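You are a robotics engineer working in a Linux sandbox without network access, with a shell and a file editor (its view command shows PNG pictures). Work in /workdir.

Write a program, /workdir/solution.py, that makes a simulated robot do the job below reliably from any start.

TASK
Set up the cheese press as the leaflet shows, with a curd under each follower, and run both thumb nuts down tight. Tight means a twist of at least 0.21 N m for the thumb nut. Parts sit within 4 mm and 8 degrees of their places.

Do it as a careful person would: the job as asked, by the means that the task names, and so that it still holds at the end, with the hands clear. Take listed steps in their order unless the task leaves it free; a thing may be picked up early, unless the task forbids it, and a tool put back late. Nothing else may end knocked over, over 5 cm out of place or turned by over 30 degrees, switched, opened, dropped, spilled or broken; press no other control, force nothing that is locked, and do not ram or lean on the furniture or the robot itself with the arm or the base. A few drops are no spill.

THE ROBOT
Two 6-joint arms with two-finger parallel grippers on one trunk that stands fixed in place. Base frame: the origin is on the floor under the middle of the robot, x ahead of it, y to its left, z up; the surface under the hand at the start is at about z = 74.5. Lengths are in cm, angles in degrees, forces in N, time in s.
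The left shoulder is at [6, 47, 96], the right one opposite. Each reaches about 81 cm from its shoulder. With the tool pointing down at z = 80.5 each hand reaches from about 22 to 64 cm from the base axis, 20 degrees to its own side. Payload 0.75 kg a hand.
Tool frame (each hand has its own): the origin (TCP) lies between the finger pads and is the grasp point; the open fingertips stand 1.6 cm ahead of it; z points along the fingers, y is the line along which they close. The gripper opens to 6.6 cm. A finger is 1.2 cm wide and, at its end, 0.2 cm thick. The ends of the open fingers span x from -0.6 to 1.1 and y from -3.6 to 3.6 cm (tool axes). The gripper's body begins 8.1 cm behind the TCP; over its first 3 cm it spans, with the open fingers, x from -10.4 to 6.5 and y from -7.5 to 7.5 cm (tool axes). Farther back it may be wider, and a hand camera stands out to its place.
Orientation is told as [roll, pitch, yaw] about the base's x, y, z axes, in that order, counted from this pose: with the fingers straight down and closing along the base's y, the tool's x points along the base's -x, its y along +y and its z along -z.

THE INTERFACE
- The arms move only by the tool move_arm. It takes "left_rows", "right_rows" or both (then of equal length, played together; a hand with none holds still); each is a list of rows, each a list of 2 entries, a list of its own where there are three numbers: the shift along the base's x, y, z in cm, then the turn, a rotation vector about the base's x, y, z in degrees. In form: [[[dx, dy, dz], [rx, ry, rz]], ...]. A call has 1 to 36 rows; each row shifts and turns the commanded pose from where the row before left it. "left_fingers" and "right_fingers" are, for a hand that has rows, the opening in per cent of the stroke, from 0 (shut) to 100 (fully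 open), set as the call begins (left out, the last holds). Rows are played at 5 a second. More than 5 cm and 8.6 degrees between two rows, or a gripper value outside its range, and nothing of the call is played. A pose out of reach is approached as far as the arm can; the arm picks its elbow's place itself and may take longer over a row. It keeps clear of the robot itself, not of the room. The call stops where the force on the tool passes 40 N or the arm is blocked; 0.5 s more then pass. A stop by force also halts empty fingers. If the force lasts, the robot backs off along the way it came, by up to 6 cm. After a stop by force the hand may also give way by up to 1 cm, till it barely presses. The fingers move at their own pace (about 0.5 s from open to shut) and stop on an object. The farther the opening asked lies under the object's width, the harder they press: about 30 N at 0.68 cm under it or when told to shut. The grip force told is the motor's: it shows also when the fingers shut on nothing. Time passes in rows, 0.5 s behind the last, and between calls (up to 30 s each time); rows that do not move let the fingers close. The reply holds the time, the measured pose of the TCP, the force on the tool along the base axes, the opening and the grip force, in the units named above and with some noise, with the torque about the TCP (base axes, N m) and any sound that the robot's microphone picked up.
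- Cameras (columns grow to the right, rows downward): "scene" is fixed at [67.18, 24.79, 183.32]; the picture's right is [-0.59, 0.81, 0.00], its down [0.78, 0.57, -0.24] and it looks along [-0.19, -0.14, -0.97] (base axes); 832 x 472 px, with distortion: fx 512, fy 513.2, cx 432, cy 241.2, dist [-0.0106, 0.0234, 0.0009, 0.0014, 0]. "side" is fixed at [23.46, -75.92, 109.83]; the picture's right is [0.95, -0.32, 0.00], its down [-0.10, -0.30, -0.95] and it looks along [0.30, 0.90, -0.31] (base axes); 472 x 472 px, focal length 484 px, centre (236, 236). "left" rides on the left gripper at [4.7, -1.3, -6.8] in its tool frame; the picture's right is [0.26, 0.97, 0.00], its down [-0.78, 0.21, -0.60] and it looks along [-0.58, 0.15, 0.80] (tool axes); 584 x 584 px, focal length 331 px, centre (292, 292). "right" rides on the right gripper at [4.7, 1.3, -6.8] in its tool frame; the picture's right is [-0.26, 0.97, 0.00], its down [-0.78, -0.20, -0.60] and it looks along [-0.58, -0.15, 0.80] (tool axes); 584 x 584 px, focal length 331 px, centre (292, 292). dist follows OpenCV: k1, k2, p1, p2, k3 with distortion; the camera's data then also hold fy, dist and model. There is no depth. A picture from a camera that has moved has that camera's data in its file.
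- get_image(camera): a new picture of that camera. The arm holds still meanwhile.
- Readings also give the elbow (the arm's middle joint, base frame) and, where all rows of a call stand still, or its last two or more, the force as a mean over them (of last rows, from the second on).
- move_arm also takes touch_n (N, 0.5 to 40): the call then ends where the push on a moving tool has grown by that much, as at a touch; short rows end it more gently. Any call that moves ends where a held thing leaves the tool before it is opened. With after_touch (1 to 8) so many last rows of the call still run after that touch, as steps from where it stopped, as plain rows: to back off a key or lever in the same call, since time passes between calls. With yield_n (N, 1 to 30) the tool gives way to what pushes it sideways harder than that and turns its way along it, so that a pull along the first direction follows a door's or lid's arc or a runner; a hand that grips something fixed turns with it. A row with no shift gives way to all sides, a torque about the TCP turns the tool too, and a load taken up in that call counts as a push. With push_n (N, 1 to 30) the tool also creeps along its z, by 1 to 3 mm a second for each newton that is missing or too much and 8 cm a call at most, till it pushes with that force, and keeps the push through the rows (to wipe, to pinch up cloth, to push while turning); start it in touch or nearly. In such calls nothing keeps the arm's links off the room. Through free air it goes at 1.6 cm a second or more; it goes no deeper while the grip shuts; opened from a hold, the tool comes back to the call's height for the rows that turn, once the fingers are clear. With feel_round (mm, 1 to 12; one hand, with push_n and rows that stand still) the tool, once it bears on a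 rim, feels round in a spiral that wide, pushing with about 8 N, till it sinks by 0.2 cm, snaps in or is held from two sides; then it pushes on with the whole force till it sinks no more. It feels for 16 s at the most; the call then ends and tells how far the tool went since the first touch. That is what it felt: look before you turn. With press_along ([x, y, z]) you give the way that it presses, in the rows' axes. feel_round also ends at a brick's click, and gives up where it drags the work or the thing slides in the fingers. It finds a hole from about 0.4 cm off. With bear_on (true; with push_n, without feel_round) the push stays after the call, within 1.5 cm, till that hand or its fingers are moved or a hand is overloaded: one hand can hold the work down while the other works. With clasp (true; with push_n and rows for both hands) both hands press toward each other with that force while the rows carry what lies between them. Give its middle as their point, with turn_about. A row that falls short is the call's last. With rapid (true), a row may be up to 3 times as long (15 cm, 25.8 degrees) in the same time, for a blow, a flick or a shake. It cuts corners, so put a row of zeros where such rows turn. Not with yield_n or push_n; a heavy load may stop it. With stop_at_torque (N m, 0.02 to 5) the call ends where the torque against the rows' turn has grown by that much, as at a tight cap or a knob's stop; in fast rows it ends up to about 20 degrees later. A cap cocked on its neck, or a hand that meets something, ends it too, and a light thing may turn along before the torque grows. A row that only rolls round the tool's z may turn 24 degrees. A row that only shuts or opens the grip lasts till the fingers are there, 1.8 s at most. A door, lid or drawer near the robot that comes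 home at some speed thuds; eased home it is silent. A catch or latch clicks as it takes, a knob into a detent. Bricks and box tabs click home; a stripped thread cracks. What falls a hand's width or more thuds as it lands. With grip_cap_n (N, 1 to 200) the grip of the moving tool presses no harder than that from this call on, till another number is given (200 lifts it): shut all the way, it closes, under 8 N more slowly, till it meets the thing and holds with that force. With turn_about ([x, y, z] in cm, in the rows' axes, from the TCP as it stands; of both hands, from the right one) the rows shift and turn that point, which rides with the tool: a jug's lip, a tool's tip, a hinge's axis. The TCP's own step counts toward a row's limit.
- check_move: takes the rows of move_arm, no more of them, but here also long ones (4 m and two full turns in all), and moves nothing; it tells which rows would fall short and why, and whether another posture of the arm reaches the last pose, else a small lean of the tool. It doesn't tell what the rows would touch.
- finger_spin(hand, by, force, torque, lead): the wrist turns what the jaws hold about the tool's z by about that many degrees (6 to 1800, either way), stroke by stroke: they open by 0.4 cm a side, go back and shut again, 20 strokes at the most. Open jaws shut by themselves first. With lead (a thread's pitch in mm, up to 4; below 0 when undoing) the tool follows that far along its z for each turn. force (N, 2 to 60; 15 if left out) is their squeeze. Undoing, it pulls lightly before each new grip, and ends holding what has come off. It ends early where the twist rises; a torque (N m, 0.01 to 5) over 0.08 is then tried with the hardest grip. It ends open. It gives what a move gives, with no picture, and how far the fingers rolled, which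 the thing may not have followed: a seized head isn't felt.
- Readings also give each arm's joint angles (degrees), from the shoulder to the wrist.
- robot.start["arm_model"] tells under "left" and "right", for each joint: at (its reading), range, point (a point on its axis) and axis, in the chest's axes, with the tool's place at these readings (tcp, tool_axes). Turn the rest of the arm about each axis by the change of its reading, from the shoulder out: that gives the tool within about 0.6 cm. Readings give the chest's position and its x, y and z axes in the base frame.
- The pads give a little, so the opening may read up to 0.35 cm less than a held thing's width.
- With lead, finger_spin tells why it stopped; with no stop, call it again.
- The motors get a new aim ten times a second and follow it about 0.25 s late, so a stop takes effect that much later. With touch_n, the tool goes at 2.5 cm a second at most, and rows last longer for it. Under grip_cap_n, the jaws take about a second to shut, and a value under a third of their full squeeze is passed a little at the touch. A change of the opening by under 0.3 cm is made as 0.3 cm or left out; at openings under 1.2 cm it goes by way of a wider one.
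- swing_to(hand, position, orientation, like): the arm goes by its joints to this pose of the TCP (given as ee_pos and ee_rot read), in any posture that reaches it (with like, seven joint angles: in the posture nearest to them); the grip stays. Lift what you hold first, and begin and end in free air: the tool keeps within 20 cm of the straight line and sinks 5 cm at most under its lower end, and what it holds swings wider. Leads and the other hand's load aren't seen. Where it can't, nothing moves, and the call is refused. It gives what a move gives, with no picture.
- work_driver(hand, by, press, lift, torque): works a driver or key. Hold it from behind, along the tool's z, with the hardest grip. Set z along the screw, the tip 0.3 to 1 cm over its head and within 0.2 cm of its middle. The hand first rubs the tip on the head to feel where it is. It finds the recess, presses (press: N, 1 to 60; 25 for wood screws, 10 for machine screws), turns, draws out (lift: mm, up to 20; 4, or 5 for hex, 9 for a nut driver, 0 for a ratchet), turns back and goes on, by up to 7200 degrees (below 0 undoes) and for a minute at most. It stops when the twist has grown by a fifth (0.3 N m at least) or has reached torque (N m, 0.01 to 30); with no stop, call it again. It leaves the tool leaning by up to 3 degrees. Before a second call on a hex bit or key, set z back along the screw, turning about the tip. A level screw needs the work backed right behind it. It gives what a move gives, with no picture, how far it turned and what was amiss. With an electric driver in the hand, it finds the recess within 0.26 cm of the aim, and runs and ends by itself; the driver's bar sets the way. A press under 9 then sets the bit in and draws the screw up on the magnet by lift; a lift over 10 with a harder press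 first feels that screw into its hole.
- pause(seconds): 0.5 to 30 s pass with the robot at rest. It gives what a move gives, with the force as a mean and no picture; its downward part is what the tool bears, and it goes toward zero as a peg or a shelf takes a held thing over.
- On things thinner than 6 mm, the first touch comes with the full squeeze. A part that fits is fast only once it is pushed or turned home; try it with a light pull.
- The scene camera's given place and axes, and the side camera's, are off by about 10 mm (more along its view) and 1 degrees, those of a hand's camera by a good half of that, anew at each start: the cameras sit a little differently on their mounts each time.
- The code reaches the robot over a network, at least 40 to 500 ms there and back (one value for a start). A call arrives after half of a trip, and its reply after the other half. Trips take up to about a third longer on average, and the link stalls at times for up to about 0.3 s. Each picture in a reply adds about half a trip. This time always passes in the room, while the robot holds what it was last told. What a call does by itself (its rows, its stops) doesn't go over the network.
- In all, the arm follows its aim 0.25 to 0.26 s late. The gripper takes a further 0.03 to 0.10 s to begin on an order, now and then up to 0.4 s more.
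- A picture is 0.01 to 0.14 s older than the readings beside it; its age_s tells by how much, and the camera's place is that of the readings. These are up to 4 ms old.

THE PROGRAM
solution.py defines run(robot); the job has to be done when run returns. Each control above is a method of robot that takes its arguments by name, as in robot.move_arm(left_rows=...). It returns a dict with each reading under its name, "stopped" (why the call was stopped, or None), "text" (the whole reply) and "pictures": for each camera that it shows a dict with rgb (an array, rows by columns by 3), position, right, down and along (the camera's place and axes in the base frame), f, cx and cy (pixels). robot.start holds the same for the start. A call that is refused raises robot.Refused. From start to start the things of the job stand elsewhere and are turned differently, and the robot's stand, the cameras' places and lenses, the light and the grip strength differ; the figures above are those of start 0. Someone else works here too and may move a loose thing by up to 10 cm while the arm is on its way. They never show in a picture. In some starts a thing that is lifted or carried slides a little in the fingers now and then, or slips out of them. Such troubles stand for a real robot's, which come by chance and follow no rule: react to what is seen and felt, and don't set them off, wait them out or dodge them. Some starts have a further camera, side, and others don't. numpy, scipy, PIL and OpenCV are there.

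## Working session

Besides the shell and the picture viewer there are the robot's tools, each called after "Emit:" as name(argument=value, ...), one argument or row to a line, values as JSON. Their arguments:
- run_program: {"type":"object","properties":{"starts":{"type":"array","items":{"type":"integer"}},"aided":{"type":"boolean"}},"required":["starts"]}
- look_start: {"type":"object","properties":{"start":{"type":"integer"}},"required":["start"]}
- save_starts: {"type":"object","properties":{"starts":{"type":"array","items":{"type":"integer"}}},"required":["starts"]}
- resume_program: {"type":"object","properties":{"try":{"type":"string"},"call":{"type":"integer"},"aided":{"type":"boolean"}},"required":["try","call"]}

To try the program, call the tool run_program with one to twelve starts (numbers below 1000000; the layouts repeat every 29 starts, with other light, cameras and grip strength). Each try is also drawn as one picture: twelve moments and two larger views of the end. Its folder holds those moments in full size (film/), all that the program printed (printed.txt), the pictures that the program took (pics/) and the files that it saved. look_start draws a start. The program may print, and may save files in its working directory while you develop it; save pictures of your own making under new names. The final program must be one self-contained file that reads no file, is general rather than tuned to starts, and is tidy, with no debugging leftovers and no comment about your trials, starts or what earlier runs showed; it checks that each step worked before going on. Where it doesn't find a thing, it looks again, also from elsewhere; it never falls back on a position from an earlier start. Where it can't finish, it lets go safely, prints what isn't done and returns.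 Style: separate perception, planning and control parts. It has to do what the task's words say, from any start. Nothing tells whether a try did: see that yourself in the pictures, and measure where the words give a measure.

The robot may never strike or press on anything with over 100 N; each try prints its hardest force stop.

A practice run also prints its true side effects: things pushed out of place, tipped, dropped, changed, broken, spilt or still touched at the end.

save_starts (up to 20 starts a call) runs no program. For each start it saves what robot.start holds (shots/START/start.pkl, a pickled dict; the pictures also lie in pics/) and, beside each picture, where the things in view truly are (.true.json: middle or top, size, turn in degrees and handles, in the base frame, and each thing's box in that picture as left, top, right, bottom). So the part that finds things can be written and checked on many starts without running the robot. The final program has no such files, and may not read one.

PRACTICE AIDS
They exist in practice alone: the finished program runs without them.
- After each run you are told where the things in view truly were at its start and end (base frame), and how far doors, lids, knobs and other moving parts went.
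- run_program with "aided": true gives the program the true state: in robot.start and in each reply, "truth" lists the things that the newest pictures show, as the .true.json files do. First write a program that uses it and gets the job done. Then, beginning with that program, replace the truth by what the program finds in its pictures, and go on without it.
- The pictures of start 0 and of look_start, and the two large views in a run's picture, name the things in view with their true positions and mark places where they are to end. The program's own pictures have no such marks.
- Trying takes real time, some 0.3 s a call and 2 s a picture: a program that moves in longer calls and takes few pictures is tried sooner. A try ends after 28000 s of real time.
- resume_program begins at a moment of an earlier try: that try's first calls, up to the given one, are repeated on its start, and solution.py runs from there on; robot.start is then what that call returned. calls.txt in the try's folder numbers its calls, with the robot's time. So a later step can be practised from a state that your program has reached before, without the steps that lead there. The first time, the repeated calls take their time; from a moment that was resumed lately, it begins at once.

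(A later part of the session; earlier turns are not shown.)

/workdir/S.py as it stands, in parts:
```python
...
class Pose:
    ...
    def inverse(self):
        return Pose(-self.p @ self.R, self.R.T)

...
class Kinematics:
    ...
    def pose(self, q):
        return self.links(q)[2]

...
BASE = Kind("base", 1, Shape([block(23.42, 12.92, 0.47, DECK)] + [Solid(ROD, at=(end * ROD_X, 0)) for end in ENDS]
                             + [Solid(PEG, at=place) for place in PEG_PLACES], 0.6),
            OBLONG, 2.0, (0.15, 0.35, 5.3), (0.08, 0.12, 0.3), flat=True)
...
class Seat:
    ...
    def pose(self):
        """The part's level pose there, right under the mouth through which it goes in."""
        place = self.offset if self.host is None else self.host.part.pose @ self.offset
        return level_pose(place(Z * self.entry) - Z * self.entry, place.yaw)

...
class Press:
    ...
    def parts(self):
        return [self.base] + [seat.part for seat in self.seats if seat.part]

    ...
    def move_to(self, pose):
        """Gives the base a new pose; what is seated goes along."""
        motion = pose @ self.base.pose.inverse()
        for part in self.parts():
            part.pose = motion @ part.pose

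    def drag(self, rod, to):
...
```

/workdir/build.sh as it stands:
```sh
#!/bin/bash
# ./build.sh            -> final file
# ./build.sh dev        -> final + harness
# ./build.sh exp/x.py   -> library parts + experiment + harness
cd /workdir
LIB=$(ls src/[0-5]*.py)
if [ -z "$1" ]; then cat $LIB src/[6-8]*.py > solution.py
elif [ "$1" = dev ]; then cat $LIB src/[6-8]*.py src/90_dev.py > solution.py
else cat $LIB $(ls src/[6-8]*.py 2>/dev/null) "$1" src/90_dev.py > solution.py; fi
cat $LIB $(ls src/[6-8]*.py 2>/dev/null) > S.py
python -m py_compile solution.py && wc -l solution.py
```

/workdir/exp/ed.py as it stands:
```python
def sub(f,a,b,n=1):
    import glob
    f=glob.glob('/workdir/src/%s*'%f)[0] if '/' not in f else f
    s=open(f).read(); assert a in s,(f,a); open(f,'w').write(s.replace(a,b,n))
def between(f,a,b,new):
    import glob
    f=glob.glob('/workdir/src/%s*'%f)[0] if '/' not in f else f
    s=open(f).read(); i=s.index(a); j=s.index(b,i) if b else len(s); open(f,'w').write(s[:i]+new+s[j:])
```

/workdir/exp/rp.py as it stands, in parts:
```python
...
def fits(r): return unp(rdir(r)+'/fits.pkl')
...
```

Emit:
run_program(
  starts=[2,5,8,9,12,15,0,16,17,22,23,26],
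  aided=true,
)

```text
start 2: the program ran to its end; ended at 1756 s after 695 calls; force stops 0; side effects: none; picture: runs/031_start2/film.png
truly, at the start (base frame, cm): cheese press base middle [52.4, 2.4, 83.3], turned -172.0 degrees; whey pan middle [60.0, 40.4, 76.3], turned -95.0 degrees; cheese mold middle [49.4, 49.5, 78.1], turned -158.0 degrees; cheese curd middle [62.5, -12.5, 77.5], turned 129.0 degrees; follower middle [43.5, -12.0, 77.7], turned 63.0 degrees; cheese mold middle [50.0, 32.5, 78.5], turned -90.0 degrees; cheese curd middle [55.5, -24.5, 77.5], turned -90.0 degrees; follower middle [47.0, -24.0, 77.7], turned 154.0 degrees; press bar middle [66.0, -32.8, 76.8], turned 99.0 degrees; press spring middle [54.9, 24.8, 77.0], turned 129.0 degrees; press spring middle [35.0, 23.0, 76.0], turned 135.0 degrees; thumb nut middle [51.0, -38.3, 75.8], turned -179.0 degrees; thumb nut middle [44.5, -38.6, 75.5], turned 23.0 degrees; second cheese press parts board middle [53.5, -24.0, 75.4], turned -90.0 degrees; first cheese press parts board middle [53.5, 34.0, 75.6], turned -90.0 degrees
truly, at the end (base frame, cm): cheese press base middle [35.8, 1.5, 83.3], turned -121.0 degrees; whey pan middle [35.8, 1.6, 77.8], turned -121.0 degrees; cheese mold middle [37.7, 4.7, 80.4], turned 123.0 degrees; cheese curd middle [37.7, 4.8, 79.8], turned 119.0 degrees; follower middle [43.5, -12.0, 77.7], turned 63.0 degrees; cheese mold middle [33.9, -1.7, 80.4], turned 163.0 degrees; cheese curd middle [34.0, -1.7, 79.8], turned 75.0 degrees; follower middle [47.0, -24.0, 77.7], turned 154.0 degrees; press bar middle [66.0, -32.8, 76.8], turned 99.0 degrees; press spring middle [54.9, 24.8, 77.0], turned 129.0 degrees; press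 spring middle [35.0, 23.0, 76.0], turned 135.0 degrees; thumb nut middle [51.0, -38.4, 75.8], turned -179.0 degrees; thumb nut middle [44.5, -38.6, 75.5], turned 23.0 degrees; first cheese press parts board middle [53.5, 34.0, 75.6], turned -90.0 degrees; second cheese press parts board middle [53.5, -24.0, 75.4], turned -90.0 degrees
Setback: the base is not where it was
Setback: a base is not to be seen
Setback: a base is not to be seen
Setback: a base is not to be seen
Setback: a base is not to be seen
Not done: a curd is not in its place; a follower is not in its place; a follower is not in its place; a bar is not in its place; a spring is not in its place; a spring is not in its place; a thumb nut is not in its place; a thumb nut is not in its place; the thumb nuts are not both known to be tight

start 5: the program ran to its end; ended at 1966 s after 699 calls; force stops 0; side effects: none; picture: runs/031_start5/film.png
truly, at the start (base frame, cm): cheese press base middle [49.2, 6.4, 83.3], turned 87.0 degrees; whey pan middle [65.3, 37.9, 76.3], turned 172.0 degrees; cheese mold middle [55.0, 49.7, 78.2], turned 80.0 degrees; cheese curd middle [48.8, -13.8, 77.5], turned -49.0 degrees; follower middle [37.7, -17.2, 77.5], turned -25.0 degrees; cheese mold middle [50.8, 34.0, 78.5], turned -28.0 degrees; cheese curd middle [53.9, -26.0, 77.5], turned 165.0 degrees; follower middle [45.0, -24.6, 77.7], turned -88.0 degrees; press bar middle [64.6, -25.5, 77.1], turned 88.0 degrees; press spring middle [65.3, 23.6, 77.0], turned 138.0 degrees; press spring middle [44.9, 22.1, 77.0], turned -9.0 degrees; thumb nut middle [55.6, -36.4, 76.3], turned -31.0 degrees; thumb nut middle [38.0, -30.2, 75.7], turned -94.0 degrees; second cheese press parts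 board middle [53.0, -23.9, 75.4], turned -88.0 degrees
truly, at the end (base frame, cm): cheese press base middle [29.4, 1.0, 83.3], turned 86.0 degrees; whey pan middle [29.4, 1.0, 77.8], turned 86.0 degrees; cheese mold middle [29.6, 4.8, 80.4], turned 35.0 degrees; cheese curd middle [44.3, -3.8, 76.5], turned 176.0 degrees; follower middle [37.7, -17.2, 77.5], turned -25.0 degrees; cheese mold middle [29.2, -2.7, 80.4], turned 18.0 degrees; cheese curd middle [29.1, -2.9, 79.8], turned -3.0 degrees; follower middle [45.0, -24.6, 77.7], turned -88.0 degrees; press bar middle [64.6, -25.5, 77.1], turned 88.0 degrees; press spring middle [65.3, 23.6, 77.0], turned 138.0 degrees; press spring middle [44.9, 22.1, 77.0], turned -9.0 degrees; thumb nut middle [55.6, -36.4, 76.3], turned -31.0 degrees; thumb nut middle [38.0, -30.2, 75.7], turned -94.0 degrees; first cheese press parts board middle [52.6, 34.7, 75.6], turned -93.0 degrees; second cheese press parts board middle [53.0, -23.9, 75.4], turned -88.0 degrees
Setback: the mold is not where it was
Setback: a base is not to be seen
Setback: a base is not to be seen
Setback: a base is not to be seen
Setback: a base is not to be seen
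Not done: a curd is not in its place; a follower is not in its place; a follower is not in its place; a bar is not in its place; a spring is not in its place; a spring is not in its place; a thumb nut is not in its place; a thumb nut is not in its place; the thumb nuts are not both known to be tight

start 8: the program ran to its end; ended at 1819 s after 699 calls; force stops 0; side effects: none; picture: runs/031_start8/film.png
truly, at the start (base frame, cm): cheese press base middle [51.5, 10.8, 83.3], turned 176.0 degrees; whey pan middle [65.4, 40.1, 76.3], turned -11.0 degrees; cheese mold middle [49.5, 42.3, 78.5], turned -91.0 degrees; cheese curd middle [54.4, -14.3, 77.5], turned -175.0 degrees; follower middle [37.2, -15.5, 77.3], turned -137.0 degrees; cheese mold middle [62.7, 25.0, 78.5], turned -104.0 degrees; cheese curd middle [54.9, -23.3, 77.5], turned 125.0 degrees; follower middle [45.3, -23.9, 77.7], turned -92.0 degrees; press bar middle [63.6, -24.1, 77.1], turned -92.0 degrees; press spring middle [47.5, 21.0, 77.0], turned -172.0 degrees; press spring middle [41.3, 27.4, 77.0], turned 78.0 degrees; thumb nut middle [52.2, -38.0, 75.8], turned 142.0 degrees; thumb nut middle [37.8, -32.5, 75.7], turned 118.0 degrees; second cheese press parts board middle [53.3, -23.7, 75.4], turned -92.0 degrees; first cheese press parts board middle [52.9, 33.7, 75.6], turned -91.0 degrees; cheese press leaflet middle [79.9, 3.7, 87.8], turned -91.0 degrees
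truly, at the end (base frame, cm): cheese press base middle [28.9, 1.3, 83.3], turned -93.0 degrees; whey pan middle [28.9, 1.3, 77.8], turned -93.0 degrees; cheese mold middle [29.1, 5.1, 80.4], turned -132.0 degrees; cheese curd middle [28.6, -2.2, 79.8], turned -169.0 degrees; follower middle [37.2, -15.5, 77.3], turned -137.0 degrees; cheese mold middle [28.7, -2.4, 80.4], turned 168.0 degrees; cheese curd middle [29.0, 5.0, 79.8], turned -122.0 degrees; follower middle [45.3, -23.9, 77.7], turned -92.0 degrees; press bar middle [63.6, -24.1, 77.1], turned -92.0 degrees; press spring middle [47.5, 21.0, 77.0], turned -172.0 degrees; press spring middle [41.3, 27.4, 77.0], turned 78.0 degrees; thumb nut middle [52.2, -38.0, 75.8], turned 142.0 degrees; thumb nut middle [37.8, -32.5, 75.7], turned 118.0 degrees; first cheese press parts board middle [52.9, 33.7, 75.6], turned -91.0 degrees; second cheese press parts board middle [53.3, -23.7, 75.4], turned -92.0 degrees
Setback: the base is not where it was
Setback: a curd is not to be seen
Setback: a curd is not to be seen
Setback: a curd is not to be seen
Setback: a curd is not to be seen
Not done: a curd is not in its place; a follower is not in its place; a follower is not in its place; a bar is not in its place; a spring is not in its place; a spring is not in its place; a thumb nut is not in its place; a thumb nut is not in its place; the thumb nuts are not both known to be tight

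start 9: the program ran to its end; ended at 1640 s after 644 calls; force stops 0; side effects: none; picture: runs/031_start9/film.png
truly, at the start (base frame, cm): cheese press base middle [53.7, 9.0, 83.3], turned 2.0 degrees; whey pan middle [70.3, 41.4, 76.3], turned 10.0 degrees; cheese mold middle [53.7, 41.3, 78.5], turned 56.0 degrees; cheese curd middle [64.1, -12.4, 77.5], turned 156.0 degrees; follower middle [47.3, -25.6, 77.7], turned 139.0 degrees; cheese mold middle [55.3, 32.1, 78.5], turned -89.0 degrees; cheese curd middle [59.6, -25.4, 77.5], turned -91.0 degrees; follower middle [41.5, -13.1, 77.3], turned 102.0 degrees; press bar middle [69.2, -34.2, 76.8], turned 85.0 degrees; press spring middle [62.9, 32.5, 77.0], turned -62.0 degrees; press spring middle [48.4, 20.2, 77.0], turned 100.0 degrees; thumb nut middle [59.4, -33.9, 76.3], turned -91.0 degrees; thumb nut middle [44.7, -37.9, 76.3], turned -48.0 degrees; second cheese press parts board middle [57.6, -24.9, 75.4], turned -91.0 degrees; first cheese press parts board middle [58.8, 33.7, 75.6], turned -89.0 degrees
truly, at the end (base frame, cm): cheese press base middle [30.2, -0.2, 83.3], turned 83.0 degrees; whey pan middle [30.2, -0.1, 77.8], turned -97.0 degrees; cheese mold middle [29.9, -3.8, 80.4], turned 59.0 degrees; cheese curd middle [30.6, 3.4, 79.8], turned 150.0 degrees; follower middle [47.3, -25.6, 77.7], turned 139.0 degrees; cheese mold middle [30.7, 3.5, 80.4], turned 81.0 degrees; cheese curd middle [30.0, -3.8, 79.8], turned 142.0 degrees; follower middle [41.5, -13.1, 77.3], turned 102.0 degrees; press bar middle [69.2, -34.2, 76.8], turned 85.0 degrees; press spring middle [62.9, 32.5, 77.0], turned -62.0 degrees; press spring middle [48.4, 20.2, 77.0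], turned 100.0 degrees; thumb nut middle [59.4, -33.9, 76.3], turned -91.0 degrees; thumb nut middle [44.8, -37.8, 76.3], turned -48.0 degrees; first cheese press parts board middle [58.8, 33.7, 75.6], turned -89.0 degrees; second cheese press parts board middle [57.6, -24.9, 75.4], turned -91.0 degrees
Setback: a move was stopped in row 7 (right hand): the held thing left the tool; the commanded pose is now the measured one
Setback: the base is not where it was
Setback: a base is not to be seen
Setback: a base is not to be seen
Setback: a base is not to be seen
Not done: a curd is not in its place; a follower is not in its place; a follower is not in its place; a bar is not in its place; a spring is not in its place; a spring is not in its place; a thumb nut is not in its place; a thumb nut is not in its place; the thumb nuts are not both known to be tight

start 12: the program ran to its end; ended at 1338 s after 544 calls; force stops 0; side effects: none; picture: runs/031_start12/film.png
truly, at the start (base frame, cm): cheese press base middle [48.0, 5.3, 83.3], turned 61.0 degrees; whey pan middle [61.0, 34.0, 76.3], turned -90.0 degrees; cheese mold middle [49.1, 41.3, 78.5], turned -69.0 degrees; cheese curd middle [55.7, -16.5, 77.5], turned -94.0 degrees; follower middle [44.0, -16.9, 77.7], turned -3.0 degrees; cheese mold middle [47.7, 32.6, 78.5], turned 94.0 degrees; cheese curd middle [55.0, -25.5, 77.5], turned -94.0 degrees; follower middle [36.4, -20.7, 76.7], turned 78.0 degrees; press bar middle [50.0, -31.2, 76.7], turned 176.0 degrees; press spring middle [68.7, 35.3, 76.0], turned 58.0 degrees; press spring middle [36.0, 23.0, 76.0], turned 168.0 degrees; thumb nut middle [54.2, -38.1, 76.3], turned -122.0 degrees; thumb nut middle [43.9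, -38.5, 75.8], turned 140.0 degrees; first cheese press parts board middle [53.5, 34.0, 75.6], turned -90.0 degrees; second cheese press parts board middle [53.1, -24.8, 75.4], turned -94.0 degrees
truly, at the end (base frame, cm): cheese press base middle [29.7, 0.4, 83.3], turned 92.0 degrees; whey pan middle [29.7, 0.5, 77.8], turned 92.0 degrees; cheese mold middle [29.8, -3.1, 80.4], turned -61.0 degrees; cheese curd middle [55.7, -16.5, 77.5], turned -94.0 degrees; follower middle [44.0, -16.9, 77.7], turned -3.0 degrees; cheese mold middle [29.6, 4.3, 80.4], turned -107.0 degrees; cheese curd middle [55.0, -25.5, 77.5], turned -94.0 degrees; follower middle [36.4, -20.7, 76.7], turned 78.0 degrees; press bar middle [50.0, -31.2, 76.7], turned 176.0 degrees; press spring middle [68.7, 35.3, 76.0], turned 58.0 degrees; press spring middle [36.0, 23.0, 76.0], turned 168.0 degrees; thumb nut middle [54.2, -38.1, 76.3], turned -122.0 degrees; thumb nut middle [43.9, -38.5, 75.8], turned 140.0 degrees; first cheese press parts board middle [53.5, 34.0, 75.6], turned -90.0 degrees; second cheese press parts board middle [53.1, -24.8, 75.4], turned -94.0 degrees
Setback: no arm can bring a curd to its place
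Setback: no arm can bring a curd to its place
Setback: no arm can bring a curd to its place
Setback: a base is not to be seen
Setback: a base is not to be seen
Not done: a curd is not in its place; a curd is not in its place; a follower is not in its place; a follower is not in its place; a bar is not in its place; a spring is not in its place; a spring is not in its place; a thumb nut is not in its place; a thumb nut is not in its place; the thumb nuts are not both known to be tight

start 15: the program ran to its end; ended at 1668 s after 695 calls; force stops 0; side effects: none; picture: runs/031_start15/film.png
truly, at the start (base frame, cm): cheese press base middle [44.2, -2.6, 83.3], turned -12.0 degrees; whey pan middle [59.6, 24.2, 76.3], turned -3.0 degrees; cheese mold middle [48.7, 38.7, 78.3], turned 21.0 degrees; cheese curd middle [55.5, -25.5, 77.5], turned -90.0 degrees; follower middle [41.3, -25.9, 77.7], turned 170.0 degrees; cheese mold middle [59.7, 37.1, 78.5], turned 80.0 degrees; cheese curd middle [54.0, -39.4, 77.5], turned 18.0 degrees; follower middle [45.9, -35.7, 77.7], turned -2.0 degrees; press bar middle [63.8, -34.0, 77.1], turned -90.0 degrees; press spring middle [51.5, 14.0, 77.0], turned -90.0 degrees; press spring middle [36.0, 9.9, 76.0], turned 115.0 degrees; thumb nut middle [58.8, -48.6, 75.7], turned -48.0 degrees; thumb nut middle [37.6, -45.6, 75.3], turned -25.0 degrees; second cheese press parts board middle [53.5, -34.0, 75.4], turned -90.0 degrees; first cheese press parts board middle [53.5, 24.0, 75.6], turned -90.0 degrees
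truly, at the end (base frame, cm): cheese press base middle [29.8, -4.4, 83.3], turned -93.0 degrees; whey pan middle [29.7, -4.5, 77.8], turned 87.0 degrees; cheese mold middle [29.4, -8.2, 80.4], turned -134.0 degrees; cheese curd middle [29.6, -8.2, 79.8], turned -137.0 degrees; follower middle [41.3, -25.9, 77.7], turned 170.0 degrees; cheese mold middle [30.7, -42.3, 77.5], turned 175.0 degrees; cheese curd middle [30.5, -42.2, 76.9], turned 104.0 degrees; follower middle [45.9, -35.7, 77.7], turned -2.0 degrees; press bar middle [63.8, -34.0, 77.1], turned -90.0 degrees; press spring middle [51.5, 14.0, 77.0], turned -90.0 degrees; press spring middle [36.0, 9.9, 76.0], turned 115.0 degrees; thumb nut middle [58.8, -48.6, 75.7], turned -48.0 degrees; thumb nut middle [37.6, -45.6, 75.3], turned -25.0 degrees; second cheese press parts board middle [53.5, -34.0, 75.4], turned -90.0 degrees; first cheese press parts board middle [53.5, 24.0, 75.6], turned -90.0 degrees
Setback: the base is not where it was
Setback: a base is not to be seen
Setback: a base is not to be seen
Setback: a base is not to be seen
Setback: a base is not to be seen
Not done: a curd is not in its place; a follower is not in its place; a follower is not in its place; a bar is not in its place; a spring is not in its place; a spring is not in its place; a thumb nut is not in its place; a thumb nut is not in its place; the thumb nuts are not both known to be tight

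start 0: the program ran to its end; ended at 1801 s after 712 calls; force stops 0; side effects: none; picture: runs/031_start0/film.png
truly, at the start (base frame, cm): cheese press base middle [44.9, 11.2, 83.3], turned 101.0 degrees; whey pan middle [66.7, 45.7, 76.3], turned 103.0 degrees; cheese mold middle [47.8, 52.1, 78.5], turned -107.0 degrees; cheese curd middle [54.2, -10.2, 77.5], turned -85.0 degrees; follower middle [36.8, -17.6, 77.3], turned 173.0 degrees; cheese mold middle [60.1, 28.6, 78.5], turned -52.0 degrees; cheese curd middle [55.0, -19.2, 77.5], turned -85.0 degrees; follower middle [41.3, -8.2, 77.7], turned -61.0 degrees; press bar middle [63.2, -17.9, 77.1], turned -85.0 degrees; press spring middle [48.5, 31.5, 77.0], turned 86.0 degrees; press spring middle [42.7, 27.6, 77.0], turned -178.0 degrees; thumb nut middle [57.5, -26.4, 76.3], turned 131.0 degrees; thumb nut middle [41.6, -28.9, 76.3], turned 155.0 degrees; second cheese press parts board middle [53.0, -18.8, 75.4], turned -85.0 degrees
truly, at the end (base frame, cm): cheese press base middle [29.3, -0.1, 83.3], turned 91.0 degrees; whey pan middle [29.2, 0.0, 77.8], turned -89.0 degrees; cheese mold middle [29.4, -3.7, 80.4], turned -113.0 degrees; cheese curd middle [29.3, 3.9, 79.8], turned -75.0 degrees; follower middle [36.8, -17.6, 77.3], turned 173.0 degrees; cheese mold middle [29.2, 3.8, 80.4], turned 138.0 degrees; cheese curd middle [29.2, -3.7, 79.8], turned -88.0 degrees; follower middle [41.3, -8.2, 77.7], turned -61.0 degrees; press bar middle [63.2, -17.9, 77.1], turned -85.0 degrees; press spring middle [48.5, 31.5, 77.0], turned 86.0 degrees; press spring middle [42.7, 27.6, 77.0], turned -178.0 degrees; thumb nut middle [57.5, -26.4, 76.3], turned 131.0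 degrees; thumb nut middle [41.6, -28.9, 76.3], turned 155.0 degrees; first cheese press parts board middle [53.5, 39.0, 75.6], turned -90.0 degrees; second cheese press parts board middle [53.0, -18.8, 75.4], turned -85.0 degrees
Setback: the base is not where it was
Setback: a base is not to be seen
Setback: a base is not to be seen
Setback: a base is not to be seen
Setback: a base is not to be seen
Not done: a curd is not in its place; a follower is not in its place; a follower is not in its place; a bar is not in its place; a spring is not in its place; a spring is not in its place; a thumb nut is not in its place; a thumb nut is not in its place; the thumb nuts are not both known to be tight

start 16: the program ran to its end; ended at 1851 s after 698 calls; force stops 0; side effects: none; picture: runs/031_start16/film.png
truly, at the start (base frame, cm): cheese press base middle [49.5, 11.5, 83.3], turned 81.0 degrees; whey pan middle [61.8, 40.0, 76.3], turned -90.0 degrees; cheese mold middle [55.0, 53.0, 78.5], turned 81.0 degrees; cheese curd middle [55.3, -12.0, 77.5], turned -91.0 degrees; follower middle [46.8, -11.3, 77.7], turned 33.0 degrees; cheese mold middle [49.0, 41.8, 78.5], turned -133.0 degrees; cheese curd middle [55.1, -21.0, 77.5], turned -91.0 degrees; follower middle [36.6, -8.6, 77.2], turned -29.0 degrees; press bar middle [63.7, -26.5, 77.1], turned -100.0 degrees; press spring middle [60.5, 28.1, 77.0], turned 83.0 degrees; press spring middle [37.0, 28.7, 76.0], turned -81.0 degrees; thumb nut middle [55.6, -33.1, 76.3], turned 152.0 degrees; thumb nut middle [48.1, -24.4, 76.3], turned -96.0 degrees; second cheese press parts board middle [53.1, -20.4, 75.4], turned -91.0 degrees; first cheese press parts board middle [54.3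, 40.0, 75.6], turned -90.0 degrees
truly, at the end (base frame, cm): cheese press base middle [28.7, 7.0, 83.3], turned 91.0 degrees; whey pan middle [28.7, 7.0, 77.8], turned 92.0 degrees; cheese mold middle [28.8, 3.4, 80.4], turned 3.0 degrees; cheese curd middle [28.5, 10.8, 79.8], turned -93.0 degrees; follower middle [46.8, -11.3, 77.7], turned 33.0 degrees; cheese mold middle [28.5, 10.6, 80.4], turned 28.0 degrees; cheese curd middle [28.6, 3.5, 79.8], turned -95.0 degrees; follower middle [36.6, -8.6, 77.2], turned -29.0 degrees; press bar middle [63.7, -26.5, 77.1], turned -100.0 degrees; press spring middle [60.5, 28.1, 77.0], turned 83.0 degrees; press spring middle [37.0, 28.7, 76.0], turned -81.0 degrees; thumb nut middle [55.6, -33.1, 76.3], turned 152.0 degrees; thumb nut middle [48.1, -24.4, 76.3], turned -96.0 degrees; first cheese press parts board middle [54.3, 40.0, 75.6], turned -90.0 degrees; second cheese press parts board middle [53.1, -20.4, 75.4], turned -91.0 degrees
Setback: no arm can bring a follower to its place
Setback: a base is not to be seen
Setback: a base is not to be seen
Setback: a base is not to be seen
Setback: a base is not to be seen
Not done: a follower is not in its place; a follower is not in its place; a bar is not in its place; a spring is not in its place; a spring is not in its place; a thumb nut is not in its place; a thumb nut is not in its place; the thumb nuts are not both known to be tight

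start 17: the program ran to its end; ended at 1344 s after 497 calls; force stops 1, the hardest at 40 N; side effects: none; picture: runs/031_start17/film.png
truly, at the start (base frame, cm): cheese press base middle [54.5, 1.0, 83.3], turned 176.0 degrees; whey pan middle [68.8, 36.2, 76.2], turned 27.0 degrees; cheese mold middle [47.6, 46.8, 78.5], turned -31.0 degrees; cheese curd middle [50.6, -18.8, 77.5], turned 30.0 degrees; follower middle [37.1, -12.9, 77.3], turned -136.0 degrees; cheese mold middle [47.9, 29.7, 78.5], turned 175.0 degrees; cheese curd middle [57.3, -38.6, 77.2], turned 168.0 degrees; follower middle [36.4, -23.6, 76.7], turned -105.0 degrees; press bar middle [63.8, -24.0, 77.1], turned -90.0 degrees; press spring middle [52.3, 39.1, 77.0], turned 147.0 degrees; press spring middle [35.9, 23.8, 76.0], turned -100.0 degrees; thumb nut middle [47.2, -25.9, 76.3], turned 74.0 degrees; thumb nut middle [45.7, -36.9, 76.3], turned 143.0 degrees; second cheese press parts board middle [53.5, -24.0, 75.4], turned -90.0 degrees
truly, at the end (base frame, cm): cheese press base middle [34.4, 1.8, 83.3], turned -134.0 degrees; whey pan middle [34.3, 1.9, 77.8], turned 46.0 degrees; cheese mold middle [31.7, -0.8, 80.4], turned -94.0 degrees; cheese curd middle [45.8, -6.2, 76.5], turned 78.0 degrees; follower middle [37.1, -12.9, 77.3], turned -136.0 degrees; cheese mold middle [36.9, 4.4, 80.4], turned -152.0 degrees; cheese curd middle [37.0, 4.3, 79.8], turned -57.0 degrees; follower middle [36.4, -23.6, 76.7], turned -105.0 degrees; press bar middle [63.8, -24.0, 77.1], turned -90.0 degrees; press spring middle [52.3, 39.1, 77.0], turned 147.0 degrees; press spring middle [35.9, 23.8, 76.0], turned -100.0 degrees; thumb nut middle [47.2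, -25.9, 76.3], turned 74.0 degrees; thumb nut middle [45.7, -36.9, 76.3], turned 143.0 degrees; first cheese press parts board middle [53.5, 34.0, 75.6], turned -90.0 degrees; second cheese press parts board middle [53.5, -24.0, 75.4], turned -90.0 degrees; cheese press leaflet middle [79.0, 2.5, 87.8], turned -90.0 degrees
Setback: a move was stopped in row 4 (right hand): the force on the tool passed its limit at 40 N (the readings are from after the stop); the commanded pose is now the measured one
Setback: the mold is not where it was
Setback: no arm can bring a curd to its place
Setback: no arm can bring a curd to its place
 [ 0. -0.  0.]].

start 22: the program ran to its end; ended at 1788 s after 720 calls; force stops 0; side effects: none; picture: runs/031_start22/film.png
truly, at the start (base frame, cm): cheese press base middle [56.5, 0.0, 83.3], turned -90.0 degrees; whey pan middle [70.7, 30.6, 76.3], turned 148.0 degrees; cheese mold middle [55.6, 37.2, 78.5], turned -93.0 degrees; cheese curd middle [61.3, -18.0, 77.5], turned -131.0 degrees; follower middle [45.5, -16.8, 77.7], turned -93.0 degrees; cheese mold middle [53.2, 27.6, 78.5], turned 23.0 degrees; cheese curd middle [60.5, -29.5, 77.5], turned -90.0 degrees; follower middle [39.8, -27.4, 76.7], turned -17.0 degrees; press bar middle [68.8, -29.0, 77.1], turned -90.0 degrees; press spring middle [52.5, 15.9, 77.0], turned -94.0 degrees; press spring middle [48.9, 12.4, 75.4], turned 168.0 degrees; thumb nut middle [56.8, -38.9, 76.3], turned -71.0 degrees; thumb nut middle [53.3, -31.2, 76.3], turned -45.0 degrees; second cheese press parts board middle [58.5, -29.0, 75.4], turned -90.0 degrees
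truly, at the end (base frame, cm): cheese press base middle [29.2, -0.5, 83.3], turned -89.0 degrees; whey pan middle [29.2, -0.4, 77.8], turned 91.0 degrees; cheese mold middle [29.1, 3.3, 80.4], turned 91.0 degrees; cheese curd middle [29.1, 3.4, 79.8], turned -124.0 degrees; follower middle [45.5, -16.8, 77.7], turned -93.0 degrees; cheese mold middle [29.2, -4.1, 80.4], turned 51.0 degrees; cheese curd middle [29.2, -3.9, 79.8], turned -106.0 degrees; follower middle [39.8, -27.4, 76.7], turned -17.0 degrees; press bar middle [68.8, -29.0, 77.1], turned -90.0 degrees; press spring middle [52.5, 15.9, 77.0], turned -94.0 degrees; press spring middle [48.7, 12.4, 75.4], turned 165.0 degrees; thumb nut middle [56.8, -38.9, 76.3], turned -71.0 degrees; thumb nut middle [53.3, -31.2, 76.3], turned -45.0 degrees; first cheese press parts board middle [58.7, 28.5, 75.6], turned -93.0 degrees; second cheese press parts board middle [58.5, -29.0, 75.4], turned -90.0 degrees
Setback: the mold is not where it was
Setback: a base is not to be seen
Setback: a base is not to be seen
Setback: a base is not to be seen
Setback: a base is not to be seen
Not done: a curd is not in its place; a follower is not in its place; a follower is not in its place; a bar is not in its place; a spring is not in its place; a spring is not in its place; a thumb nut is not in its place; a thumb nut is not in its place; the thumb nuts are not both known to be tight

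start 23: the program ran to its end; ended at 1738 s after 700 calls; force stops 0; side effects: none; picture: runs/031_start23/film.png
truly, at the start (base frame, cm): cheese press base middle [49.5, 8.6, 83.3], turned -87.0 degrees; whey pan middle [64.8, 45.5, 76.3], turned -95.0 degrees; cheese mold middle [48.8, 51.8, 78.5], turned -176.0 degrees; cheese curd middle [53.2, -9.9, 77.5], turned 141.0 degrees; follower middle [35.1, -15.7, 76.7], turned -50.0 degrees; cheese mold middle [51.7, 35.4, 78.5], turned -10.0 degrees; cheese curd middle [55.5, -19.5, 77.5], turned -90.0 degrees; follower middle [45.5, -19.5, 77.7], turned -90.0 degrees; press bar middle [68.3, -24.1, 76.4], turned -67.0 degrees; press spring middle [62.2, 23.0, 75.4], turned 4.0 degrees; press spring middle [45.0, 33.1, 77.0], turned -177.0 degrees; thumb nut middle [52.5, -33.4, 75.8], turned -110.0 degrees; thumb nut middle [47.1, -34.2, 75.3], turned 166.0 degrees; second cheese press parts board middle [53.5, -19.0, 75.4], turned -90.0 degrees; first cheese press parts board middle [53.5, 39.0, 75.6], turned -90.0 degrees
truly, at the end (base frame, cm): cheese press base middle [26.7, 0.4, 83.3], turned -69.0 degrees; whey pan middle [26.6, 0.4, 77.8], turned 111.0 degrees; cheese mold middle [25.3, 3.9, 80.4], turned 8.0 degrees; cheese curd middle [25.2, 3.7, 79.8], turned -176.0 degrees; follower middle [35.1, -15.7, 76.7], turned -50.0 degrees; cheese mold middle [27.8, -3.0, 80.4], turned 172.0 degrees; cheese curd middle [27.7, -3.0, 79.8], turned 90.0 degrees; follower middle [45.5, -19.5, 77.7], turned -90.0 degrees; press bar middle [68.3, -24.1, 76.4], turned -67.0 degrees; press spring middle [62.2, 23.0, 75.4], turned 4.0 degrees; press spring middle [45.0, 33.1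, 77.0], turned -177.0 degrees; thumb nut middle [52.5, -33.4, 75.8], turned -110.0 degrees; thumb nut middle [47.1, -34.2, 75.3], turned 166.0 degrees; first cheese press parts board middle [53.5, 39.0, 75.6], turned -90.0 degrees; second cheese press parts board middle [53.5, -19.0, 75.4], turned -90.0 degrees
Setback: the curd is not where it was
Setback: a base is not to be seen
Setback: a base is not to be seen
Setback: a base is not to be seen
Setback: a base is not to be seen
Not done: a curd is not in its place; a follower is not in its place; a follower is not in its place; a bar is not in its place; a spring is not in its place; a spring is not in its place; a thumb nut is not in its place; a thumb nut is not in its place; the thumb nuts are not both known to be tight

start 26: the program ran to its end; ended at 1779 s after 686 calls; force stops 0; side effects: none; picture: runs/031_start26/film.png
truly, at the start (base frame, cm): cheese press base middle [48.0, 7.5, 83.3], turned -50.0 degrees; whey pan middle [66.1, 42.3, 76.3], turned -40.0 degrees; cheese mold middle [47.5, 44.8, 78.5], turned -85.0 degrees; cheese curd middle [51.6, -14.5, 77.5], turned 175.0 degrees; follower middle [36.2, -16.6, 76.7], turned -7.0 degrees; cheese mold middle [50.3, 35.4, 78.5], turned -90.0 degrees; cheese curd middle [55.5, -24.5, 77.5], turned -90.0 degrees; follower middle [44.1, -17.9, 77.7], turned -173.0 degrees; press bar middle [68.3, -32.4, 76.0], turned -90.0 degrees; press spring middle [49.4, 24.6, 77.0], turned -27.0 degrees; press spring middle [45.4, 23.8, 77.0], turned 40.0 degrees; thumb nut middle [53.3, -30.9, 76.3], turned 84.0 degrees; thumb nut middle [48.4, -36.6, 76.3], turned -162.0 degrees; second cheese press parts board middle [53.5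, -24.0, 75.4], turned -90.0 degrees; first cheese press parts board middle [53.8, 36.9, 75.6], turned -90.0 degrees
truly, at the end (base frame, cm): cheese press base middle [31.4, 2.1, 83.3], turned -82.0 degrees; whey pan middle [31.4, 2.1, 77.8], turned -82.0 degrees; cheese mold middle [31.9, -1.5, 80.4], turned 109.0 degrees; cheese curd middle [48.7, -43.4, 77.1], turned 174.0 degrees; follower middle [36.2, -16.6, 76.7], turned -7.0 degrees; cheese mold middle [22.8, -42.6, 77.6], turned 13.0 degrees; cheese curd middle [31.8, -1.3, 79.8], turned -90.0 degrees; follower middle [44.1, -17.9, 77.7], turned -173.0 degrees; press bar middle [68.3, -32.4, 76.0], turned -90.0 degrees; press spring middle [49.4, 24.6, 77.0], turned -27.0 degrees; press spring middle [45.4, 23.8, 77.0], turned 40.0 degrees; thumb nut middle [53.3, -30.9, 76.3], turned 84.0 degrees; thumb nut middle [37.7, -49.4, 75.3], turned -3.0 degrees; first cheese press parts board middle [53.8, 36.9, 75.6], turned -90.0 degrees; second cheese press parts board middle [53.5, -24.0, 75.4], turned -90.0 degrees
Setback: the base is not where it was
Setback: a base is not to be seen
Setback: a base is not to be seen
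Setback: a base is not to be seen
Setback: a base is not to be seen
Not done: a curd is not in its place; a follower is not in its place; a follower is not in its place; a bar is not in its place; a spring is not in its place; a spring is not in its place; a thumb nut is not in its place; a thumb nut is not in its place; the thumb nuts are not both known to be tight
```

```bash
cd /workdir; grep -E "fit#.* base " runs/031_start0/dev.txt | head -24 | tail -9 | cut -c1-150; cat > exp/a6.py <<'E'
from rp import *
for k in fits('031_start0'):
    if k[0] is BASE: print('%.0e'%np.abs(k[1].R@k[1].R.T-np.eye(3)).max(),end=' ')
E
python exp/a6.py
```

```text
    fit#28 base      n1 sup 0.59 k0/2 moved [-0.01 -0.04 -0.02] turned [ 0.  -0.1 -0. ] tilt 0.1 at [28.29 -0.04 83.05]
    fit#35 base      n1 sup 0.67 k0/2 moved [-0.01  0.13  0.01] turned [ 0.  -0.   0.2] tilt 0.1 at [28.29  0.09 83.06]
    fit#37 base      n2 sup 0.64 k0/2 moved [-0.    0.01  0.01] turned [ 0. -0.  0.] tilt 0.1 at [28.29  0.1  83.07]
    fit#38 base      n1 sup 0.60 k0/2 moved [-0.   -0.04  0.01] turned [ 0.  -0.1  0.2] tilt 0.1 at [28.28  0.06 83.09]
    fit#45 base      n1 sup 0.68 k0/2 moved [ 0.02  0.02 -0.04] turned [-0.   0.1  0.1] tilt 0.1 at [28.31  0.08 83.17]
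    fit#48 base      n2 sup 0.56 k0/2 moved [ 0.02  0.   -0.01] turned [-0.   0.1 -0. ] tilt 0.1 at [28.33  0.08 83.16]
    fit#50 base      n1 sup 0.68 k0/2 moved [-0.02 -0.06 -0.  ] turned [-0.   0.  -0.2] tilt 0.1 at [28.3   0.01 83.16]
    fit#58 base      n1 sup 0.72 k1/2 moved [0.01 0.02 0.06] turned [ 0.   0.1 -0.1] tilt 0.2 at [28.31  0.03 83.23]
    fit#61 base      n2 sup 0.59 k0/2 moved [0.08 0.06 0.03] turned [ 0.  -0.  -0.1] tilt 0.1 at [28.37  0.1  83.35]
4e-15 1e-14 1e-14 1e-14 4e-14 1e-13 1e-13 1e-13 9e-19 2e-15 2e-14 2e-13 1e-12 1e-11 1e-10 1e-09 9e-09 8e-08 8e-07 7e-06 6e-05 6e-04 5e-03 5e-02 5e-01 
```

```bash
cd /workdir; PYTHONPATH=exp python - <<'E'
from ed import *
sub('40','''        motion = pose @ self.base.pose.inverse()
        for part in self.parts():
            part.pose = motion @ part.pose
''','''        for part in self.parts()[1:]:
            part.pose = pose @ self.base.pose.inverse() @ part.pose
        self.base.pose = pose
''')
E
./build.sh dev; for s in 9 12 17 16; do echo == $s; grep -v "stopped: None" runs/031_start$s/dev.txt | grep -B9 -m1 SETBACK | sed -E 's/ +/ /g' | cut -c1-190; done; grep -h "whey pan  n1" runs/031_*/dev.txt | awk '{print $6}' | sort | tr '\n' ' '
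```

```text
2345 solution.py
== 9
 fit#59 curd n1 sup 0.53 k0/14 moved [ 0. -0.02 -0.01] turned [-0. 0.2 0. ] tilt 0.2 at [ 64.1 -12.8 77.42]
 fit#60 curd n2 sup 0.54 k13/14 moved [ 0.02 0.01 -0.01] turned [-0.1 0. 0. ] tilt 0.2 at [ 64.12 -12.79 77.41]
 fit#61 curd n1 sup 0.55 k0/1 moved [ 0.01 0.01 -0. ] turned [-0. -0. 0.] tilt 0.2 at [ 64.13 -12.79 77.41]
 settle right: 0 calls, miss 0.13 -> 0.13 off [-0.03 -0.14 -0.07] rot [-0.4 0.1 0.3]
 play [199 454s] right rows 5 free False at [ 63.85 -12.9 79.46] off [-0.06 -0.01 -0.02] F [-8.1, -5.4, -1.2]
 width [(4.88, 2.6)]
 fit#62 curd n1 sup 0.36 k13/14 moved [-0.42 -0.05 0.31] turned [-0.8 1. -0.1] tilt 1.2 at [ 63.86 -12.86 80.09]
[205 462s] PUT curd lean 31 roll 0 p [ 0.18 -0.13 3.87] to [30.74 3.32 77.73] cost 1.9
 !call 206 move_arm t 466.3 stopped: stopped in row 7 (right hand): the held thing left the tool; the commanded pose is now the 
[207 467s] SETBACK a move was stopped in row 7 (right hand): the held thing left the tool; the commanded pose is now the measured one
== 12
 fit#43 base n1 sup 0.60 k0/2 moved [-0.01 0.03 0.02] turned [0. 0. 0.] tilt 0.3 at [29.17 0.47 83.43]
 fit#44 mold n1 sup 0.63 k0/2 moved [-0. 0.01 -0.01] turned [-0.1 -0.1 -0. ] tilt 0.3 at [29.22 4.2 82.16]
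 fit#45 base n2 sup 0.59 k0/2 moved [0.01 0. 0.02] turned [ 0. -0. 0.] tilt 0.3 at [29.18 0.48 83.45]
 settle left: 3 calls, miss 0.13 -> 0.03 off [-0.02 -0.01 -0.02] rot [ 0.1 -0.3 -1.1]
 play [167 349s] left rows 4 free False at [31.93 3.79 83.53] off [ 0.09 -0.14 0.52] F [-3.2, 5.1, -0.9]
 fit#46 base n1 sup 0.60 k0/2 moved [ 0.03 -0.04 0.04] turned [-0. 0. 0.1] tilt 0.3 at [29.21 0.44 83.43]
 fit#47 mold n1 sup 0.64 k0/2 moved [-0.01 0.17 0.07] turned [-0.2 -0.1 -0. ] tilt 0.2 at [29.07 4.32 80.52]
 PUT off [0.19 0.03 0.1 ] tilt 0.2
checkpoint 171 time 354.2 cpu 130
[171 354s] SETBACK no arm can bring a curd to its place
== 17
 fit#5 base n1 sup 0.63 k0/2 moved [ 0. -0.01 0. ] turned [-0. 0. 0.1] tilt 0.1 at [54.6 1.09 83.19]
 fit#6 base n2 sup 0.64 k0/2 moved [ 0.01 -0. 0.01] turned [0. 0. 0.] tilt 0.1 at [54.62 1.08 83.19]
 fit#7 base n1 sup 0.66 k0/1 moved [ 0.01 -0. 0.01] turned [0. 0. 0.] tilt 0.1 at [54.63 1.08 83.21]
 settle right: 1 calls, miss 0.17 -> 0.05 off [-0.02 0.04 0.09] rot [ 0.7 -0.4 0. ]
 play [59 164s] right rows 5 free False at [63.94 -0.07 85.62] off [-0.09 -0.1 -0.15] F [1.7, 0.8, -0.3]
 width [(1.69, 32.5), (1.76, 33.1)]
 play [61 169s] left rows 9 free True at [44.25 2.29 86.98] off [-0.24 0.23 -1.25] F [1.3, -2.2, -7.8]
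 play [61 169s] right rows 9 free True at [63.68 -0.11 85.91] off [-0.3 -0. -2.2] F [18.7, 11.7, -9.9]
 !call 62 move_arm t 170.8 stopped: stopped in row 4 (right hand): the force on the tool passed its limit at 40 N (the reading 
[64 173s] SETBACK a move was stopped in row 4 (right hand): the force on the tool passed its limit at 40 N (the readings are from after the stop); the commanded pose is now the measured one
== 16
 settle right: 2 calls, miss 0.13 -> 0.03 off [ 0.02 0.01 -0.02] rot [0. 0. 0.]
 play [201 451s] right rows 4 free False at [28.06 10.44 85.72] off [-0.04 -0.09 0.08] F [-3.3, -5.6, -2.1]
 play [202 453s] right rows 3 free False at [28.18 10.76 85.32] off [0.02 0.02 0.13] F [-0.4, 1.2, -0.5]
 play [204 457s] right rows 8 free True at [28. 8.49 92.44] off [0.36 0.04 0.53] F [1.5, 5.0, 0.6]
 fit#63 base n1 sup 0.59 k13/14 moved [-0.04 -0.06 1.12] turned [-0. -0. 0.7] tilt 1.3 at [28.39 7.13 83.35]
 fit#64 mold n1 sup 0.40 k0/13 moved [0.02 0.18 0.06] turned [-0.6 0.1 0.1] tilt 5.4 at [28.22 10.24 80.01]
 fit#65 curd n1 sup 0.57 k0/2 moved [0. 0.17 0.04] turned [-0.2 -0. -0. ] tilt 0.2 at [28.21 10.88 79.69]
 PUT off [-0.35 -0.26 1.09] tilt 0.2
checkpoint 206 time 457.7 cpu 97
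[206 458s] SETBACK no arm can bring a follower to its place
0.31 0.50 0.50 0.53 0.53 0.53 0.53 0.53 0.54 0.55 0.56 0.56 0.57 0.58 0.58 0.59 0.59 0.60 0.60 0.60 0.61 0.61 0.61 0.62 0.62 0.62 0.62 0.63 0.63 0.63 0.64 0.64 0.64 0.64 0.64 0.65 0.65 0.65 0.65 0.66 0.66 0.66 0.66 0.67 0.67 0.67 0.67 0.67 0.67 0.68 0.68 0.70 0.71 0.71 0.71 0.71 0.72 0.73 0.73 0.73 0.73 0.73 0.74 0.74 0.75 0.75 0.76 0.76 0.76 0.76 0.77 0.77 0.77 0.77 0.78 0.78 0.78 0.78 0.78 0.78 0.79 0.79 0.79 0.80 0.82 0.83 0.83 
```

```bash
cd /workdir; ls; ls src exp; wc -l src/*; cat build.sh; cat resume.txt 2>/dev/null
```

```text
S.py
S028.py
__pycache__
build.sh
exp
mont.py
pics
plot.py
resume.txt
runs
shots
solution.py
src
src_028
start0
tr.py
v
exp:
a1.py
a10.py
a11.py
a12.py
a13.py
a14.py
a15.py
a16.py
a2.py
a3.py
a4.py
a5.py
a6.py
a7.py
a8.py
a9.py
b1.py
b10.py
b11.py
b2.py
b3.py
b4.py
b5.py
b6.py
b7.py
b8.py
b9.py
c1.py
c2.py
c3.py
c4.py
c5.py
c6.py
c7.py
c8.py
c9.py
cal.py
cal_old.py
cal_v2.py
ctx.sh
d1.py
d2.py
d3.py
d4.py
d5.py
d6.py
d7.py
d8.py
dim.py
ds.py
e1.py
e10.py
e11.py
e2.py
e3.py
e30.py
e31.py
e4.py
e5.py
e6.py
e7.py
e8.py
e9.py
ed.py
ev.py
k1.py
kin.py
lg.py
lib.py
pl.py
ref.py
rp.py
rq.py
sfm.py
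sum.sh
sv.py
t1.py
t2.py
t3.py
t4.py
t5.py
t6.py
t7.py
tr.py
tune.py

src:
00_geometry.py
10_shapes.py
20_calibration.py
25_fit.py
30_search.py
40_planning.py
45_base.py
50_control.py
60_skills.py
70_job.py
90_dev.py
   170 src/00_geometry.py
   274 src/10_shapes.py
   217 src/20_calibration.py
   148 src/25_fit.py
   274 src/30_search.py
   419 src/40_planning.py
    87 src/45_base.py
   189 src/50_control.py
   333 src/60_skills.py
   125 src/70_job.py
   109 src/90_dev.py
  2345 total
#!/bin/bash
# ./build.sh            -> final file
# ./build.sh dev        -> final + harness
# ./build.sh exp/x.py   -> library parts + experiment + harness
cd /workdir
LIB=$(ls src/[0-5]*.py)
if [ -z "$1" ]; then cat $LIB src/[6-8]*.py > solution.py
elif [ "$1" = dev ]; then cat $LIB src/[6-8]*.py src/90_dev.py > solution.py
else cat $LIB $(ls src/[6-8]*.py 2>/dev/null) "$1" src/90_dev.py > solution.py; fi
cat $LIB $(ls src/[6-8]*.py 2>/dev/null) > S.py
python -m py_compile solution.py && wc -l solution.py
028_start12
```

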